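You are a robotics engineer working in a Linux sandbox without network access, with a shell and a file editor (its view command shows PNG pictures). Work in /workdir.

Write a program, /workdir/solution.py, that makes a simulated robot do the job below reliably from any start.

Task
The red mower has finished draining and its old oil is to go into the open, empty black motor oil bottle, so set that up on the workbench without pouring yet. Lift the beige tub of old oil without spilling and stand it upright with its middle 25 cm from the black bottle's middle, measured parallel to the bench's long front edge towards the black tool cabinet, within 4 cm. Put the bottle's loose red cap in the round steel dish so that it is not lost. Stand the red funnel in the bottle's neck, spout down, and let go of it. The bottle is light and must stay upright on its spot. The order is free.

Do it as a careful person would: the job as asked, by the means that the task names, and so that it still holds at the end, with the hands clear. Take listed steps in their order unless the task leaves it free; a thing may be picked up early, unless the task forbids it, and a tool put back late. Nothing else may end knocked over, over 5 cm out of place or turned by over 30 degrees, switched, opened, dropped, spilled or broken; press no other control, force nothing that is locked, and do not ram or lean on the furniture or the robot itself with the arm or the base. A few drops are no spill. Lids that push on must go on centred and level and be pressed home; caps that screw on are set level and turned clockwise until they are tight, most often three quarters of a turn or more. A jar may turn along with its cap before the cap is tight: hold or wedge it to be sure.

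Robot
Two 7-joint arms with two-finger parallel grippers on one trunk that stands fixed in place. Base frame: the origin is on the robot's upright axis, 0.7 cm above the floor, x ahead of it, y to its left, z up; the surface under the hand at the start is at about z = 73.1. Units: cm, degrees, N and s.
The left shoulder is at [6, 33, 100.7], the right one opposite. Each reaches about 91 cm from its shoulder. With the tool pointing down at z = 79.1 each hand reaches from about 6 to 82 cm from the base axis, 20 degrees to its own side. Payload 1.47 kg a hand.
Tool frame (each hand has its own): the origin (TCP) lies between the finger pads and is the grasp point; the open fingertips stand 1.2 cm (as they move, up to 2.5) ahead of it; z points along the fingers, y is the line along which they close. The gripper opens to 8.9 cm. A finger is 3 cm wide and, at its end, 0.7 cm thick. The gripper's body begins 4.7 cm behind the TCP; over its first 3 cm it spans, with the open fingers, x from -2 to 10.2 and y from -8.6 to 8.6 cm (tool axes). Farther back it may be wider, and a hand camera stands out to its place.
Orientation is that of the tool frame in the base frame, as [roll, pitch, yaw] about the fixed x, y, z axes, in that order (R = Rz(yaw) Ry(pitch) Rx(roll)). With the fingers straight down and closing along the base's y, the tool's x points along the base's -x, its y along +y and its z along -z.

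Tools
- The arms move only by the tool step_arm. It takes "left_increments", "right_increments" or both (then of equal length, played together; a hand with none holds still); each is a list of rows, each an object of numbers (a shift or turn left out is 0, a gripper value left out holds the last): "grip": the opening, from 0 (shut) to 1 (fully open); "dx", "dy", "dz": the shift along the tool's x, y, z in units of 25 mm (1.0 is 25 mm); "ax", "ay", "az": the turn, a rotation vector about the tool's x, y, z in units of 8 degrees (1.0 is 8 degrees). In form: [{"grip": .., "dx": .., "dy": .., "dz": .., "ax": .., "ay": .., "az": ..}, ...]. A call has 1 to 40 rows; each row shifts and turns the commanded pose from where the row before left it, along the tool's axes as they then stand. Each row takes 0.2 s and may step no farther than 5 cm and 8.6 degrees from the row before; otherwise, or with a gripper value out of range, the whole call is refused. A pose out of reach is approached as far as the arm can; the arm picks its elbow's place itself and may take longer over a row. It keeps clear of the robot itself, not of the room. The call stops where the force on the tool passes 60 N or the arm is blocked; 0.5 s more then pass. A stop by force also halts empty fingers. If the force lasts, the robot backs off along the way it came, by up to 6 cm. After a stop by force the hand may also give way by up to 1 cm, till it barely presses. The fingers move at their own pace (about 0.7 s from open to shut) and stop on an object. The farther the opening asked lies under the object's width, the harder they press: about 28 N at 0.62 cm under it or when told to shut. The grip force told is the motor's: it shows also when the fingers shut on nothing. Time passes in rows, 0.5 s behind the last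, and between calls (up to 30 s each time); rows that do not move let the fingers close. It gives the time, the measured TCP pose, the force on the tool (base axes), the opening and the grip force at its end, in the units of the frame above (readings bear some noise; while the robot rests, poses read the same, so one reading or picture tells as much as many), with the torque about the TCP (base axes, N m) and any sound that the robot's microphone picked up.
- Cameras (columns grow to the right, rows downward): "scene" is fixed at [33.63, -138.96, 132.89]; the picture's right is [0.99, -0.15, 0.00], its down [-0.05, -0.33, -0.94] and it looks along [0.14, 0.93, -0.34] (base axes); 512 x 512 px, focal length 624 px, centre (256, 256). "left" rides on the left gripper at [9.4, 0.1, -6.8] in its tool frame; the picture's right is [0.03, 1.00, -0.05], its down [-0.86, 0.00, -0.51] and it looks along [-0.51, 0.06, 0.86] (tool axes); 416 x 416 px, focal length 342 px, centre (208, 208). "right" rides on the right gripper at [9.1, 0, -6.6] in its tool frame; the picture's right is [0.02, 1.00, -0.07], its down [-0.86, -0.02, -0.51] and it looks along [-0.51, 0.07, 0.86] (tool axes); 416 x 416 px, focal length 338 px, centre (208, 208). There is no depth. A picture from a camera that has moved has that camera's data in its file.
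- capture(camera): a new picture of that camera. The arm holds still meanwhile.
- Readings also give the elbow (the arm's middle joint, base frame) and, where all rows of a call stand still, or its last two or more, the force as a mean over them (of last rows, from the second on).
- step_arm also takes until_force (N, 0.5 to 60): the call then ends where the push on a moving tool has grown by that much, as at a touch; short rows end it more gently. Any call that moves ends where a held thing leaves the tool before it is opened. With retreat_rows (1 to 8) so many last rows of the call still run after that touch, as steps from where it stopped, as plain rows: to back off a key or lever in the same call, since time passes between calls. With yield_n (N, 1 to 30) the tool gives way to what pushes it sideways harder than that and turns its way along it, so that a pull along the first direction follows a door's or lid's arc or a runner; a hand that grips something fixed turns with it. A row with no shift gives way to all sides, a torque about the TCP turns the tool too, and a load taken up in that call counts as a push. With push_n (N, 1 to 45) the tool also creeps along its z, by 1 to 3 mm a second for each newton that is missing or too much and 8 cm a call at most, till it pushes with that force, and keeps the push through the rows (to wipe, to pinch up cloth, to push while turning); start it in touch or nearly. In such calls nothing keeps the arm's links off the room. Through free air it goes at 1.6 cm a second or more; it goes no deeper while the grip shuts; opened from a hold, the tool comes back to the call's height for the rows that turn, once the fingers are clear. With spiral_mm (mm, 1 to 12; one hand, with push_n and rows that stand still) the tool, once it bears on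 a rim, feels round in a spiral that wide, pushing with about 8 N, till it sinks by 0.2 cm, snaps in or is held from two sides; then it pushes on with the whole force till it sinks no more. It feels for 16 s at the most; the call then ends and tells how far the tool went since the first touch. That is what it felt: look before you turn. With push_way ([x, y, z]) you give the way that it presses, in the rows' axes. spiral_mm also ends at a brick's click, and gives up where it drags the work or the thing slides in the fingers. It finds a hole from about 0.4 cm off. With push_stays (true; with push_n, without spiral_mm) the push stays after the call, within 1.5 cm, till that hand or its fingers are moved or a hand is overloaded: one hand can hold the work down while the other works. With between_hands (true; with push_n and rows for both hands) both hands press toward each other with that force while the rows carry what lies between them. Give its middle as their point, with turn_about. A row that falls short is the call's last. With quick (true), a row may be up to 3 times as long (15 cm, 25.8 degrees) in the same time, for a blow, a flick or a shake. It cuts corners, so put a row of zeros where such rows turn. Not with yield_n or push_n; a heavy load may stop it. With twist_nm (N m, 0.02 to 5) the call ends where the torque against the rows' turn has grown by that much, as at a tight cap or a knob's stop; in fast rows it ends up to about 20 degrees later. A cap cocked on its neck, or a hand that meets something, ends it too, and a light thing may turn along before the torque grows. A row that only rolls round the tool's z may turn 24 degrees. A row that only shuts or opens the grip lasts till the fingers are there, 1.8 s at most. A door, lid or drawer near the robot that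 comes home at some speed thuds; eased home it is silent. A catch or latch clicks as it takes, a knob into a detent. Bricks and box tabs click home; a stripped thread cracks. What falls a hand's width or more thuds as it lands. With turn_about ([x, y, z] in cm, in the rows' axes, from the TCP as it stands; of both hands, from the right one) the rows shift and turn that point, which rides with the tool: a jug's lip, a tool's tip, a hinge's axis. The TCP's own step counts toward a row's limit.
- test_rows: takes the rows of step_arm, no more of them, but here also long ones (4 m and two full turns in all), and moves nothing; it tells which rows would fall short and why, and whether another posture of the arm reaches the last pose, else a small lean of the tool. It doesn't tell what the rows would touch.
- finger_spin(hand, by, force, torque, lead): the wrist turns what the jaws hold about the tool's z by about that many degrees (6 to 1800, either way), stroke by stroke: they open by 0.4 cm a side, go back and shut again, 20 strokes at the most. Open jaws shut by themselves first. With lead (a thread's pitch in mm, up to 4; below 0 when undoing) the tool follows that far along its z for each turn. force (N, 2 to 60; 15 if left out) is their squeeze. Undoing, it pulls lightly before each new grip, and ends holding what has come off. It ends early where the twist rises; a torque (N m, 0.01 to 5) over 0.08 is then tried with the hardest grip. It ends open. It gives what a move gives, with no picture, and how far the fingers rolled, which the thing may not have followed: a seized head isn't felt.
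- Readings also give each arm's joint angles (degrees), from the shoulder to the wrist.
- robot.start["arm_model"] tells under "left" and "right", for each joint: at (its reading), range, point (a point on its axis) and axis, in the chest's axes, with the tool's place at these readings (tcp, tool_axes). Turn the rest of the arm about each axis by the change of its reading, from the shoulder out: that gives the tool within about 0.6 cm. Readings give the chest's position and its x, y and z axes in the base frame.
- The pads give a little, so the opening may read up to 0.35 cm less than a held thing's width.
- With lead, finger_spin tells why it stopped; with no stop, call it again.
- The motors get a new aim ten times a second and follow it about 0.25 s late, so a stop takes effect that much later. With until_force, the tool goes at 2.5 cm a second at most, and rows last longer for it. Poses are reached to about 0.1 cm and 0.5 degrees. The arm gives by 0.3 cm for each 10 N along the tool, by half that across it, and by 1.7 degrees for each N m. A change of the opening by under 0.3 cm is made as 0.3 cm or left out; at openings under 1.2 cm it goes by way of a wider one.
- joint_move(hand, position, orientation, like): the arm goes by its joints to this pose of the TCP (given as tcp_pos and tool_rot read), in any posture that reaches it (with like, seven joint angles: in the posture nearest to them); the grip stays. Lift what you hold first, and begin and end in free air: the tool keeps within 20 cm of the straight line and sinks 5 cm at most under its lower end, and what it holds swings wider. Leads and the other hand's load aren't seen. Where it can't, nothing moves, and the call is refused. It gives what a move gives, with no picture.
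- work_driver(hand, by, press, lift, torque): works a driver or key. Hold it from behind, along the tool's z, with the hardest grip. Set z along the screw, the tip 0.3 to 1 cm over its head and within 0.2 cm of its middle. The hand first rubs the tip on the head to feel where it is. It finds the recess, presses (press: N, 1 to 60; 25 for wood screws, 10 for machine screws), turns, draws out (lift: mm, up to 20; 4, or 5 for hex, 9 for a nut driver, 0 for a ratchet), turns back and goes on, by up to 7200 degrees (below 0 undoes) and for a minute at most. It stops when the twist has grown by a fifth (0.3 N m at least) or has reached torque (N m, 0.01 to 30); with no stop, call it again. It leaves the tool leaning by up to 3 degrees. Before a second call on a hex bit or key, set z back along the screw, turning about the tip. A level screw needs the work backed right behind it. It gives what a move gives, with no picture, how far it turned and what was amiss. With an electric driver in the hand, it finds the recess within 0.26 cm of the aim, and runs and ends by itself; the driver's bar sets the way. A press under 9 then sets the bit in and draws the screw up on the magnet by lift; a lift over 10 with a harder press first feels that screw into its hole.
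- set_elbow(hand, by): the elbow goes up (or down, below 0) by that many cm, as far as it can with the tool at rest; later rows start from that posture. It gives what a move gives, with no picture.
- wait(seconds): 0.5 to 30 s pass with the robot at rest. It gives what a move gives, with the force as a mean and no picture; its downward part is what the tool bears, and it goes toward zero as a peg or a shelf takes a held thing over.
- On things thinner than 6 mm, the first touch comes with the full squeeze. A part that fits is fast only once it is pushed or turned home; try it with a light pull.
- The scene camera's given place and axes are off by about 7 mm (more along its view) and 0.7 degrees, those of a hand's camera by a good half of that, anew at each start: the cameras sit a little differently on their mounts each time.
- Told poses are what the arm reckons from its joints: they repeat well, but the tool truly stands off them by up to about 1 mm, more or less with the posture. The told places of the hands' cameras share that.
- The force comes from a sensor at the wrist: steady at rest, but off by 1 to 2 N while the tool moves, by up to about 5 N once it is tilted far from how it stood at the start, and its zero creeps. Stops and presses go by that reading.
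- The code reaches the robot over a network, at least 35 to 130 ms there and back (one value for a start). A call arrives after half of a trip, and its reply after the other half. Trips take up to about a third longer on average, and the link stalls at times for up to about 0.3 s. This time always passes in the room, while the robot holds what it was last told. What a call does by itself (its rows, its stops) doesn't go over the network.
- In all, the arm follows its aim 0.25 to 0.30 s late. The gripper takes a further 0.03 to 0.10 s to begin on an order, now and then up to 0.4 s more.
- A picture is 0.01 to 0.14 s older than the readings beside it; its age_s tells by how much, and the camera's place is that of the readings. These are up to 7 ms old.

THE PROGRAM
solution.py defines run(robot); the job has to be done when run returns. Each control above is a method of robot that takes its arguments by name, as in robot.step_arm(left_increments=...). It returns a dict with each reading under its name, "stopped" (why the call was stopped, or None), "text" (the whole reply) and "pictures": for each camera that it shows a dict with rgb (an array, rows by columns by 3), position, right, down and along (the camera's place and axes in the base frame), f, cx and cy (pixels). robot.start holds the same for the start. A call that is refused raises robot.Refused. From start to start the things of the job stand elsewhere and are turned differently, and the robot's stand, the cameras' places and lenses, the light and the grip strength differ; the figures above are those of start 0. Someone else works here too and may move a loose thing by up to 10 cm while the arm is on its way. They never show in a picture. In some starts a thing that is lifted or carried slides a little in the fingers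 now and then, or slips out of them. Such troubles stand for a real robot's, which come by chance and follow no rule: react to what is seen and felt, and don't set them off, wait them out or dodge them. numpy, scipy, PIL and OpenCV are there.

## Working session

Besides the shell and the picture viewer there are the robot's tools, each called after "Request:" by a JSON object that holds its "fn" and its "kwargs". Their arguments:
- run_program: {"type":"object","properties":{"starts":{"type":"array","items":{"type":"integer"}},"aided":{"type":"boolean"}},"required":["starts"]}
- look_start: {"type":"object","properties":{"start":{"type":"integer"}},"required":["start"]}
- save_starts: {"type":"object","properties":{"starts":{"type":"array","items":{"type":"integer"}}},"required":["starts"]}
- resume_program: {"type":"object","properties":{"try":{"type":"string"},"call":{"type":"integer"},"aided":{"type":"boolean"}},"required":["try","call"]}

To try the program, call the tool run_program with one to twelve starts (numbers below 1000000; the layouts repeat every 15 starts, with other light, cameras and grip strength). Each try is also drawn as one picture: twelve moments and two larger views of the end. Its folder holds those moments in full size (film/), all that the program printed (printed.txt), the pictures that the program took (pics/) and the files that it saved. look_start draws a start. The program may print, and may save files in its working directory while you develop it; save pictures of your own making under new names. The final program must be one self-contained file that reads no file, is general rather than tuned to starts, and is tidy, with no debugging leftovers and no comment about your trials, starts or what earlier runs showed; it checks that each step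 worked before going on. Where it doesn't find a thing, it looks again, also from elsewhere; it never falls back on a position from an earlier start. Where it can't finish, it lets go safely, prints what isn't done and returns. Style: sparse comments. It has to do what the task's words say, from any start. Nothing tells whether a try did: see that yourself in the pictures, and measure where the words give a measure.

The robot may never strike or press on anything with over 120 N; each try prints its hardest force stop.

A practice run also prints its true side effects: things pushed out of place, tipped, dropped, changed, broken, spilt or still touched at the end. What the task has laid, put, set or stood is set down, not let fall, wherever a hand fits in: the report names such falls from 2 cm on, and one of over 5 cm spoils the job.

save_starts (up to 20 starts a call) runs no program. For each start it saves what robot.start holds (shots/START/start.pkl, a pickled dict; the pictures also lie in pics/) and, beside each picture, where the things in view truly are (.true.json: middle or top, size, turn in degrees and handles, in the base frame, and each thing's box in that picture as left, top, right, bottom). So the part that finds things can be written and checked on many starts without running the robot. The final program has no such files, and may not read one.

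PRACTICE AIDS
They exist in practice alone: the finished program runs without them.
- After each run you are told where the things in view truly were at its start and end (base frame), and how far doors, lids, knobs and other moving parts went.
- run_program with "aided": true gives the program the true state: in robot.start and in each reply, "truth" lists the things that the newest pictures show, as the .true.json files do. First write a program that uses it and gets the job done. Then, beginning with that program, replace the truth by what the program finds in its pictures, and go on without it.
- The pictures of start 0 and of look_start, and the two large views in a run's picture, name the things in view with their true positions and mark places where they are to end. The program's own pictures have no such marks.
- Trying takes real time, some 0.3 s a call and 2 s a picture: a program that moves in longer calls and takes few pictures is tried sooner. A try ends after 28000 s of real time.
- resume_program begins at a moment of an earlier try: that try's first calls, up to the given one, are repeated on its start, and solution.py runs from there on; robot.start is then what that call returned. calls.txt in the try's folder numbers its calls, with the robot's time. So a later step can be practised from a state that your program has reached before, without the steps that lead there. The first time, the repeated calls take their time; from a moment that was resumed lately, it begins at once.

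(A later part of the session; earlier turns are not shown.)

```bash
cd /workdir && cat dev/mk.sh && wc -l dev/[a-h]_*.py && cat dev/f_job.py
```

```text
#!/bin/sh
cd /workdir; cat dev/[a-h]_*.py > solution.py; [ "$1" = final ] || cat dev/z_log.py >> solution.py; python3 -c "import solution"; wc -l solution.py
  177 dev/a_core.py
  225 dev/b_view.py
  403 dev/c_find.py
   86 dev/d_room.py
  265 dev/e_arm.py
  561 dev/f_job.py
 1717 total


# ---------------------------------------------------------------- the job

FINDERS = {"bottle": find_neck, "funnel": find_funnel, "cap": find_cap, "dish": find_dish, "tub": find_tub}
TUB_DISTANCE = 25.0
STANDOFF = 8.0
STAGES = np.linspace(0, 1, 5)
NUDGES = [0 * UP] + [0.4 * heading(yaw) for yaw in (135, 315, 45, 225)]

Grasp = namedtuple("Grasp", "arm pose opening widths then", defaults=(None,))


def apart(a, b):
    return np.linalg.norm(level(a - b), axis=-1)


def confirmed(check):
    with suppress(Failed):
        return check()
    return False


def tipping(pose, funnel, turns, shift, lift):
    """The way on which a held funnel is lifted, then shifted while it goes through these turns."""
    return [shifted(turned(pose, rot, funnel.middle),
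                    share * shift + (funnel.bottom + lift - funnel.turned(rot, funnel.middle).bottom) * UP)
            for rot, share in zip(turns, STAGES)]


def sight_funnel(arm, views):
    """Measures how the funnel sits in the hand; raises unless it is still held well."""
    funnel, (pos, rot) = arm.held, arm.pose
    now = funnel.fitted(views, (0.7, 0.7, 0.7, 0.15, 0), WIDE_SEARCH)
    if now.support < 0.55:
        tilted = [funnel.turned(matrix(swing(funnel.axis, rot[:, 2]) * share), pos) for share in STAGES]
        now = best_supported([f.at(f.origin + 1.8 * rot[:, 2]).fitted(views, (1, 1, 1, 0.3, 0), WIDE_SEARCH)
                              for f in tilted], 0.55)
    if now:
        arm.load = now.relative(arm.pose)
    if not now or angle(now.axis, rot[:, 2]) < 12:
        raise Failed("the funnel does not sit right in the fingers")


class Job:
    def __init__(self, robot):
        link = Link(robot)
        self.arms = left, right = [Arm(link, hand) for hand in HANDS]
        left.other, right.other = right, left
        self.bench = self.room = self.tab = None
        self.known = {}
        self.setbacks, self.chance = 0, np.random.default_rng(0)

    def ranked(self, options, rate, **limits):
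        """After setbacks the preferences are shuffled a little, so that another plan gets its turn."""
        doubt = 0.4 * min(self.setbacks, 4)
        return ranked([(penalty + doubt * self.chance.random(), plan) for penalty, plan in options], rate, **limits)

    # ------------------------------------------------------------ looking

    def look_round(self):
        views = []
        for arm in self.arms:
            for pose in () if arm.load else arm.tour:
                with suppress(Failed):
                    arm.travel(pose)
                    arm.grip(FULL_OPENING)
                    views.append(arm.look())
        return views

    def look_at(self, target, name, distance=42.0, leans=(-18, 0, 12)):
        """Yields pictures of a point, each from another side."""
        options = []
        for farther, flatter in ((0, 0), (9, 6), (-6, -8), (16, 16)):
            if len(options) < 3:
                options += [(arm, *option) for arm in self.arms if not arm.load
                            for option in arm.viewpoints(target, distance + farther, np.add(leans, flatter), [name])]
        while options:
            arm, pose, _ = options.pop(np.argmin([np.abs(q - a.joints).max() + apart(p[0], a.pose[0]) * 3
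                                                  for a, p, q in options]))
            try:
                arm.travel(pose)
            except Failed:
                options = options[::2][1:]
                continue
            arm.grip(FULL_OPENING)
            yield arm.look()
            options = [o for o in options if angle(o[1][1] @ LINE_OF_SIGHT, pose[1] @ LINE_OF_SIGHT) > 28]

    def note(self, name, thing):
        self.known[name] = self.room.things[name] = thing
        return thing

    def survey(self):
        views = self.look_round()
        self.bench = bench = Bench(views, calibrate(views, {arm.hand: arm.camera for arm in self.arms}))
        self.room = Room(bench)
        self.take_stock(views)
        self.room.carve(views)
        for arm in self.arms:
            arm.room = self.room
        for depth, side in product((35, 15, 48), (0, 25, -25)):
            if len(self.known) == len(FINDERS):
                return
            spot = (bench.front + depth) * bench.inward + side * bench.rightward + (bench.z + 8) * UP
            views += islice(self.look_at(spot, None, 46), 2)
            self.take_stock(views)
            self.room.carve(views[-2:])

    def take_stock(self, views):
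        for name, find in FINDERS.items():
            thing = self.known.get(name) or find(views, self.bench)
            if thing:
                self.note(name, thing)

    def recall(self, name):
        return self.known.get(name) or self.locate(name)

    def locate(self, name):
        """Finds a thing anew: first round its last place, then all over the bench."""
        known, views, found = self.known.get(name), [], None
        for view in islice(self.look_at(known.middle, name), 4) if known else ():
            views = views[-1:] + [view]
            found = len(views) > 1 and FINDERS[name](views, self.bench, known, known.middle)
            if found:
                break
        if not found:
            views = self.look_round()
            found = FINDERS[name](views, self.bench, known)
        if not found:
            raise Failed(f"the {name} was not found")
        if name == "funnel":
            self.tab = found.tab(views)
        return self.note(name, found)

    # ------------------------------------------------------------ handling

    def pick(self, name, grasps):
        """Takes hold of a thing, once a look from just before the grasp shows it where the plan has it."""
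        for _ in range(5):
            thing = self.locate(name)
            grasp = next((g for g in grasps(thing) if g.arm.can_go(backed(g.pose, STANDOFF), g.opening)), None)
            if grasp is None:
                raise Failed(f"there is no room to handle the {name}")
            arm = grasp.arm
            arm.grip(grasp.opening)
            arm.travel(backed(grasp.pose, STANDOFF))
            now = thing.fitted([arm.look()], (0.5, 0.5, 0.02, 0.05 * (thing.axis[2] < 0.9), 0))
            if now.support > 0.6 and apart(now.origin, thing.origin) < 0.7 and angle(now.axis, thing.axis) < 6:
                break
        else:
            raise Failed(f"the {name} does not stay where it is seen")
        pose = shifted(turned(grasp.pose, matrix(swing(thing.axis, now.axis)), thing.origin), now.origin - thing.origin)
        if not arm.move(pose, step=0.5, until_force=6):
            arm.grip(0)
            if grasp.widths[0] < arm.opening < grasp.widths[1]:
                arm.load = now.relative(arm.pose)
                del self.room.things[name]
                return grasp
        arm.grip(grasp.opening)
        arm.move(backed(pose, STANDOFF), step=2)
        raise Failed(f"the grasp at the {name} missed")

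    def release(self, arm, name, opening, standoff=STANDOFF):
        self.note(name, arm.held)
        arm.load = None
        arm.grip(opening)
        arm.move(backed(arm.pose, standoff), step=1.5)

    def let_go(self, name):
        """Puts down whatever a hand still holds, or notes where it was lost and draws the hand back."""
        for arm in self.arms:
            with suppress(Failed):
                if arm.load:
                    self.put_aside(arm, name)
            if arm.load:
                arm.lost, arm.load = arm.held, None
            if arm.lost:
                lost, arm.lost = arm.lost, None
                self.note(name, lost.at(lost.origin + (self.bench.z - lost.bottom) * UP))
                with suppress(Failed):
                    arm.grip(arm.opening + 3)
                    arm.move(backed(arm.pose, STANDOFF), step=2)

    def put_aside(self, arm, name):
        if name == "funnel" and np.linalg.norm(arm.load.tip) > 9:
            self.turn_on_side(arm)
        drop = arm.held.bottom - self.bench.z
        spots = [np.array([x, y, 0.0]) for x, y in product(range(-24, 25, 6), repeat=2)]
        spot, _ = choose([(0.05 * np.linalg.norm(s), s) for s in spots if self.bench.holds(arm.held.middle + s, 8)],
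                         lambda s: arm.margin([arm.pose, shifted(arm.pose, s), shifted(arm.pose, s - drop * UP)],
                                              arm.opening, arm.load, q=arm.joints), least=-1)
        if spot is not None:
            arm.move(shifted(arm.pose, spot), shifted(arm.pose, spot - max(drop - 6, 0) * UP), step=2, gentle=True)
        arm.set_down(arm.held.bottom - self.bench.z, 10 if name == "tub" else 3)
        self.release(arm, name, arm.opening + 2.5)

    # ------------------------------------------------------------ the cap

    def cap_grasps(self, cap):
        grip = level(cap.origin) + (cap.bottom + 2.8) * UP
        to_dish = level(self.known["dish"].origin - grip) + Dish.floor * UP
        yaws = range(0, 360, 20) if abs(cap.axis[2]) > 0.7 else bearing(cap.axis) + np.arange(0, 360, 90)
        options = []
        for arm, yaw, lean, off in product(self.arms, yaws, (0, 20, -20, 40, -40), (0, 0.8, -0.8)):
            pose = grip + 0.35 * bool(lean) * UP + off * heading(yaw), downward(yaw, lean)
            penalty = 0.03 * abs(lean) + 2 * abs(off) + 0.01 * apart(grip + to_dish, arm.chain.shoulder)
            options.append((penalty, Grasp(arm, pose, 6.5, (1.6, 4.6))))

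        def rate(grasp):
            ends = grasp.pose, shifted(grasp.pose, to_dish)
            if not grasp.arm.postures(ends):
                return -np.inf
            return min(grasp.arm.margin([backed(pose, STANDOFF + 4), pose], grasp.opening, ignore=ignore)
                       for pose, ignore in zip(ends, (["cap"], ["cap", "dish"])))

        return (grasp for grasp, _ in self.ranked(options, rate) if self.cap_way(grasp.arm, grasp.pose, cap))

    def cap_way(self, arm, pose, cap, q=None):
        """Legs that take the cap over the dish, rising to its rim only near it."""
        dish, load = self.known["dish"], cap.relative(pose)
        lifts = dish.origin[2] + 1.5 - cap.bottom + np.array([0, 6, 14, 22])
        legs = arm.level_way(pose, level(dish.origin - cap.origin), lifts, load, ["cap", "dish"], q)
        low = legs and [shifted(p, -2.6 * ramp(apart(p[0], legs[-1][0]), 11, 17) * UP) for p in route(legs, 1.8)]
        return low if low and arm.margin([pose] + low, 4.0, load, ["cap", "dish"], q) > 1 else legs

    def stow_cap(self):
        dish = self.locate("dish")
        arm = self.pick("cap", self.cap_grasps).arm
        for _ in range(3):
            arm.carry(self.cap_way(arm, arm.pose, arm.held, arm.joints))
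            if agreement([arm.look()], "bare", dish.rings(((3, -1.5), (5.5, -1.5)))).mean() > 0.12:
                dish = self.locate("dish")
            if apart(dish.origin, arm.held.origin) < 2:
                arm.set_down(arm.held.bottom - self.bench.z - Dish.floor * dish.scale, 3)
                return self.release(arm, "cap", arm.opening + 1.5, 12)
        raise Failed("the dish does not stay where it is seen")

    def cap_stowed(self):
        dish, cap = self.recall("dish"), self.recall("cap")
        if apart(cap.origin, dish.origin) > 20:
            return False
        views = list(islice(self.look_at(dish.origin, "dish", 36, (-18, 0)), 2))
        dish = self.note("dish", find_dish(views, self.bench, dish, dish.origin) or dish)
        grid = self.bench.grid(Dish.floor + 1.5, 0.4, dish.origin, 8)
        red = band_mean(agreement(views, "red", grid), 0, 1.0, 0.4) * (apart(grid, dish.origin) < 5)
        for spot in peaks(red, grid, 0.6, 1):
            return bool(self.note("cap", cap.at(spot)))
        return False

    # ------------------------------------------------------------ the funnel

    def funnel_grasps(self, funnel):
        if funnel.axis[2] < 0.3:
            yield from self.rim_grasps(funnel)
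        yield from self.spout_grasps(funnel)

    def rest_spots(self, funnel):
        """Roomy places to lay the funnel down, each with a penalty."""
        grid = self.bench.grid(3.0, 3.0).reshape(-1, 3)
        grid = grid[self.bench.holds(grid, 13) & (grid[:, 0] < 62) & (np.abs(grid[:, 1]) < 48)]
        room = self.room.gaps(np.c_[grid, np.zeros(len(grid))], self.room.solids(["funnel"]))
        penalty = (0.2 * np.maximum(15 - np.minimum(room, self.bench.depth(grid) - 3), 0)
                   + 0.03 * apart(grid, funnel.middle))
        spots = []
        for i in np.argsort(penalty):
            if len(spots) < 5 and all(apart(grid[i], spot) > 7 for _, spot in spots):
                spots.append((penalty[i] - penalty.min(), grid[i] - 3.0 * UP))
        return spots

    def turn_on_side(self, arm):
        """Takes a funnel held by its rim over a free spot, turned as it will lie there, the hand on top."""
        load, options = arm.load, []
        for (penalty, spot), yaw in product(self.rest_spots(arm.held), range(0, 360, 30)):
            laid = load.lying(spot, yaw)
            rot = frame(laid.axis, UP) @ frame(load.axis, -load.origin).T
            options.append((penalty, (laid.origin - rot @ load.origin, rot)))
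        for pose, _ in ranked(options, lambda pose: arm.margin([backed(pose, STANDOFF), pose], 4.5, load)):
            if arm.can_go(shifted(pose, 6 * UP), arm.opening):
                return arm.travel(shifted(pose, 6 * UP))

    def spout_holds(self, funnel):
        if funnel.axis[2] > 0.7:
            for yaw in range(0, 360, 20):
                rot = matrix(swing(UP, funnel.axis)) @ downward(yaw, 52)
                off = 90 if self.tab is None else angle(self.tab, heading(yaw))
                yield 0.015 * max(0, abs(off - 85) - 30), (funnel.along(9.9) - 0.8 * rot[:, 2], rot)
        else:
            for flip, lean, aside in product((0, 180), (0, 20, 38, -10), (0, 20, -20)):
                rot = turn(level(funnel.axis), aside) @ downward(bearing(funnel.axis) + flip, lean if flip else -lean)
                grip = funnel.along(9.0) - 1.3 * rot[:, 2] + (0.012 * abs(lean) + 0.025 * abs(aside)) * UP
                yield 0.02 * abs(lean) + 0.05 * abs(aside), (grip, rot)

    def spout_grasps(self, funnel):
        """Holds on the spout, each with the way on which the funnel is then laid on its side, mouth free."""
        def grasp(arm, pose, spot, twist, lift):
            tilt = max(0, angle(funnel.axis, -UP) - 76)
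            over = pose[1][:, 1] if tilt > 95 else swing(funnel.axis, -UP)
            turns = [turn(UP, twist * share) @ turn(over, tilt * share) for share in STAGES]
            way = tipping(pose, funnel, turns, level(spot - funnel.middle), lift)
            way.append(shifted(way[-1], (self.bench.z + 3 - funnel.bottom - lift) * UP))
            return Grasp(arm, pose, 5.0, (0.9, 2.6), way)

        def rate(plan):
            q, arm, pose, spot = plan[:4]
            way, load = grasp(*plan[1:]).then, funnel.relative(pose)
            down = shifted(way[-1], -2.5 * UP)
            carrying = arm.postures([pose, *way, down], q)
            if not carrying:
                return -np.inf
            margin = min(arm.margin([down, backed(down, STANDOFF)], 4.5, None, ["funnel"], carrying[-1]),
                         arm.clearance(carrying, 1.7, load, ["funnel"]),
                         3 - 0.03 * (np.abs(carrying)[:, 2].max() - 50))
            if margin > 0:
                laid = funnel.lying(spot, bearing(load.carried(down).axis))
                pinches = islice(self.rim_options(laid, None), 4)
                margin = min(margin, choose(pinches, lambda pinch: self.rim_margin(laid, pinch))[1])
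            return margin

        holds = []
        for arm, (penalty, pose) in product(self.arms, self.spout_holds(funnel)):
            reaching = arm.postures([backed(pose, STANDOFF), pose])
            margin = min(3.0, arm.clearance(reaching, 5.0, None, ["funnel"])) if reaching else 0
            if margin > 0.4:
                penalty += 3 - margin + 0.02 * max(0, apart(pose[0], arm.chain.shoulder) - 50)
                holds.append((penalty, (reaching[-1], arm, pose)))
        plans = list(product(holds, self.rest_spots(funnel), (0, -45, 45, -90, 90, -150, 150)))
        for lift in (3, 12, 24):
            options = [(penalty + far + 0.006 * abs(twist), (*hold, spot, twist, lift))
                       for (penalty, hold), (far, spot), twist in plans]
            for plan, _ in self.ranked(sorted(options, key=lambda option: option[0])[:300], rate):
                yield grasp(*plan[1:])

    def rim_options(self, funnel, tab):
        """Pinches of the wall round from the rim's highest point, each with a way that turns the spout down."""
        top = frame(funnel.axis, UP - [0.01, 0, 0])[:, 1]
        slope = np.radians(Funnel.slope)
        turns = [matrix(swing(funnel.axis, -UP) * share) for share in STAGES]
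        escapes = [(draw * level(funnel.axis), 3) for draw in (0, 8, -8, 18)]
        escapes += [(-back * self.bench.inward, lift) for back, lift in ((0, 12), (15, 24))]
        for (shift, lift), round_by, flip in product(escapes, (0, -20, 20, -40, 40, -60, 60, -80, 80), (1, -1)):
            out = turn(funnel.axis, round_by) @ top
            if tab is None or angle(out, tab) > 38:
                rot = frame(np.cos(slope) * funnel.axis - np.sin(slope) * out, flip * out)
                pose = funnel.along(0.3) + (Funnel.radius * funnel.scale - 0.1) * out + 0.3 * rot[:, 2], rot
                way = tipping(pose, funnel, turns, shift, lift)
                penalty = 0.02 * abs(round_by) + 0.05 * (np.linalg.norm(shift) + lift - 3)
                yield from ((penalty, Grasp(arm, pose, 3.6, (0.25, 1.5), way)) for arm in self.arms)

    def rim_margin(self, funnel, grasp):
        arm, load = grasp.arm, funnel.relative(grasp.pose)
        reaching = arm.postures([backed(grasp.pose, STANDOFF), grasp.pose])
        if not reaching or not self.bench.holds(load.carried(grasp.then[-1]).middle, 4):
            return -np.inf
        return min(arm.clearance(reaching, grasp.opening, None, ["funnel"]),
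                   arm.margin([grasp.pose] + grasp.then, 1.0, load, ["funnel"], reaching[-1]))

    def rim_grasps(self, funnel):
        options = list(self.rim_options(funnel, self.tab))
        at_neck = {}

        def rate(grasp):
            load = funnel.relative(grasp.pose)
            key = grasp.arm.hand, load.origin[1] > 0
            if key not in at_neck:
                at_neck[key] = next((margin for _, margin in self.over_neck(grasp.arm, load)), -np.inf)
            return min(at_neck[key], self.rim_margin(funnel, grasp))

        return (grasp for grasp, _ in self.ranked(options, rate))

    def aimed(self, pose, load, height):
        """The pose near this one that holds the funnel upright, its tip that high over the bottle's mouth."""
        rot = matrix(swing(pose[1] @ load.axis, -UP)) @ pose[1]
        return self.known["bottle"].origin + height * UP - rot @ load.tip, rot

    def over_neck(self, arm, load):
        """Poses from which to lower the funnel into the neck, with their clearance."""
        def rate(pose):
            seated = shifted(pose, -10 * UP)
            legs = shifted(pose, 3 * UP), seated, backed(seated, STANDOFF)
            return arm.margin(legs, 3.0, ignore=["funnel", "bottle"])

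        upright = self.aimed(arm.pose, load, 0)
        return self.ranked([(0.004 * abs(twist), self.aimed(turned(upright, turn(UP, twist), upright[0]), load, 5.0))
                            for twist in range(-180, 180, 20)], rate, enough=5.0)

    def line_up(self, arm):
        """Brings the held funnel's tip over the neck; gives the arms that have both in sight."""
        for _ in range(3):
            sight_funnel(arm, [arm.look()])
            pose = next((pose for pose, _ in self.over_neck(arm, arm.load) if arm.can_go(pose, arm.opening)), None)
            if pose is None:
                raise Failed("there is no room over the bottle")
            arm.travel(pose)
            neck = self.known["bottle"]
            side = list(islice(self.look_at(neck.origin + 2 * UP, "bottle", 32, (18, 32)), 1))
            views = [arm.look()] + side
            sight_funnel(arm, views)
            now = neck.fitted(views, (0.4, 0.4, 0.03, 0, 0), (0.6, 0.3, 0.2))
            if now.support < 0.5 or apart(now.origin, neck.origin) > 0.7:
                arm.move(shifted(arm.pose, 4 * UP))
                arm.go(shifted(arm.pose, 22 * unit(level(arm.home[0] - neck.origin))))
                self.locate("bottle")
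                continue
            self.note("bottle", now)
            return [arm] + [arm.other] * len(side)
        raise Failed("the bottle does not stay where it is seen")

    def insert(self, arm, eyes, nudge):
        """Lowers the spout into the neck, nudged off the aim by this much; tells whether the cone came to rest."""
        def lower(height, **options):
            return arm.move(shifted(self.aimed(arm.pose, arm.load, height), nudge), **options)

        mouth = self.known["bottle"].origin
        lower(2.6, step=1.5)
        sight_funnel(arm, [eye.look() for eye in eyes])
        lower(2.2, step=1)
        if lower(-0.2, step=0.25, until_force=2.5):
            return False
        sight_funnel(arm, [eye.look() for eye in eyes])
        if apart(arm.held.tip, mouth) > 1.0:
            return False
        for _ in range(3):
            lower(-5.6, step=0.25, until_force=2.5)
            if mouth[2] - arm.held.tip[2] > 3.7:
                return True
        return False

    def leave_funnel(self, arm, eyes):
        """Lets go of the seated funnel; if it clings to a finger, takes hold of it again."""
        pose, load, seated = arm.pose, arm.load, arm.held
        self.release(arm, "funnel", 2.6, 2.5)
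        cone = Cone(seated.origin + UP, seated.axis, seated.scale)
        cone = cone.fitted([eye.look() for eye in eyes], (1, 1, 1, 0.15, 0), WIDE_SEARCH)
        if cone.support < 0.5 or cone.origin[2] < seated.origin[2] + 1.2:
            arm.move(backed(pose, STANDOFF), step=1.5)
            return True
        arm.move(shifted(pose, 0.5 * UP), step=1)
        arm.grip(0)
        arm.load = load
        del self.room.things["funnel"]
        return False

    def stand_funnel(self, arm):
        eyes = self.line_up(arm)
        for nudge in NUDGES:
            seated = self.insert(arm, eyes, nudge)
            if seated and self.leave_funnel(arm, eyes):
                return
            arm.move(shifted(arm.pose, (self.known["bottle"].origin[2] + 4 - arm.held.tip[2]) * UP), step=1.5)
            if seated:
                raise Failed("it clings to a finger")
        raise Failed("the spout does not go into the neck")

    def seat_funnel(self):
        self.locate("bottle")
        for _ in range(3):
            grasp = self.pick("funnel", self.funnel_grasps)
            arm = grasp.arm
            arm.carry(grasp.then)
            if arm.held.axis[2] < -0.9:
                return self.stand_funnel(arm)
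            arm.set_down(3.0, 3)
            self.release(arm, "funnel", 4.5)
        raise Failed("the funnel's rim cannot be reached")

    def funnel_seated(self):
        neck, funnel, views = self.recall("bottle"), self.recall("funnel"), []
        if apart(funnel.tip, neck.origin) > 6:
            return False
        for view in islice(self.look_at(neck.origin + 4 * UP, "funnel", 36, (10, 25)), 3):
            views.append(view)
            cone = len(views) > 1 and find_seated_funnel(views, self.bench, funnel, neck)
            if cone:
                throat = level(cone.along(7.7)) + neck.origin[2] * UP
                self.note("bottle", neck if apart(throat, neck.origin) < 1 else neck.at(throat))
                self.note("funnel", funnel.at(cone.origin, cone.axis))
                return True
        self.known["funnel"] = funnel.at(level(neck.origin) + self.bench.z * UP, UP)
        return False

    # ------------------------------------------------------------ the tub

    def tub_goal(self, tub):
        """The asked place, given up by a little where something stands too near."""
        goal = level(self.recall("bottle").origin) + TUB_DISTANCE * self.bench.rightward + tub.origin[2] * UP
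        options = [(0.0, goal)]
        options += [(0.4 * far, goal + far * heading(yaw)) for far in (1.2, 2.4) for yaw in range(0, 360, 45)]
        solids = self.room.solids(["tub"])
        return choose(options, lambda spot: self.room.gaps(tub.at(spot).spheres(), solids).min(), 1.5, -np.inf)[0]

    def tub_grasps(self, tub):
        to_goal = self.tub_goal(tub) - tub.origin
        options = []
        for arm, side, flip, lean in product(self.arms, range(0, 360, 20), (90, -90), (0, -12, 12, -24, 24, -36, 36)):
            rim = tub.origin + Tub.wall * tub.scale * heading(side)
            pose = backed((rim, downward(side + flip, lean)), 0.025 * abs(lean) - 1.1)
            reach = max(apart(pose[0] + shift, arm.chain.shoulder) for shift in (0, to_goal))
            if reach < 88:
                options.append((0.05 * abs(lean) + 0.04 * max(0, reach - 66), Grasp(arm, pose, 3.6, (0.2, 1.4))))

        def rate(grasp):
            ends = grasp.pose, shifted(grasp.pose, to_goal)
            if not grasp.arm.postures([shifted(pose, 4 * UP) for pose in ends]):
                return -np.inf
            return min(grasp.arm.margin([backed(pose, STANDOFF), pose], grasp.opening, ignore=["tub"]) for pose in ends)

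        return (grasp for grasp, _ in self.ranked(options, rate) if self.tub_way(grasp.arm, grasp.pose, tub))

    def tub_way(self, arm, pose, tub, q=None):
        return arm.level_way(pose, self.tub_goal(tub) - tub.origin, (3.5, 7.0), tub.relative(pose), ["tub"], q)

    def place_tub(self):
        arm = self.pick("tub", self.tub_grasps).arm
        height = arm.pose[0][2]
        arm.carry(self.tub_way(arm, arm.pose, arm.held, arm.joints), gentle=True)
        arm.set_down(arm.pose[0][2] - height, 9)
        self.release(arm, "tub", 3.6)

    def tub_placed(self):
        return apart(self.locate("tub").origin, self.recall("bottle").origin + TUB_DISTANCE * self.bench.rightward) < 3

    # ------------------------------------------------------------ all of it

    def achieve(self, name, act, done):
        """Does a step till a look shows it done; otherwise gives what stood in the way."""
        for self.setbacks in range(6):
            trouble = "it did not stay there"
            try:
                act()
            except Exception as failure:
                trouble = failure
                self.let_go(name)
            if confirmed(done):
                return None
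        return trouble

    def work(self):
        """Does the steps, then goes over them once more; gives what is left undone."""
        steps = {"the cap is not in the dish": ("cap", self.stow_cap, self.cap_stowed),
                 "the funnel does not stand in the bottle": ("funnel", self.seat_funnel, self.funnel_seated),
                 "the tub does not stand at its place": ("tub", self.place_tub, self.tub_placed)}
        for step in steps.values():
            self.achieve(*step)
        troubles = {complaint: self.achieve(name, act, done) for complaint, (name, act, done) in steps.items()
                    if not confirmed(done)}
        return [f"{complaint}: {trouble}" for complaint, trouble in troubles.items() if trouble]


def run(robot):
    job = Job(robot)
    try:
        job.survey()
        undone = job.work()
    except Exception as failure:
        undone = [f"the job was given up: {failure}"]
    for arm in job.arms:
        with suppress(Failed):
            arm.park()
    for line in undone:
        print("Not done:", line)
```

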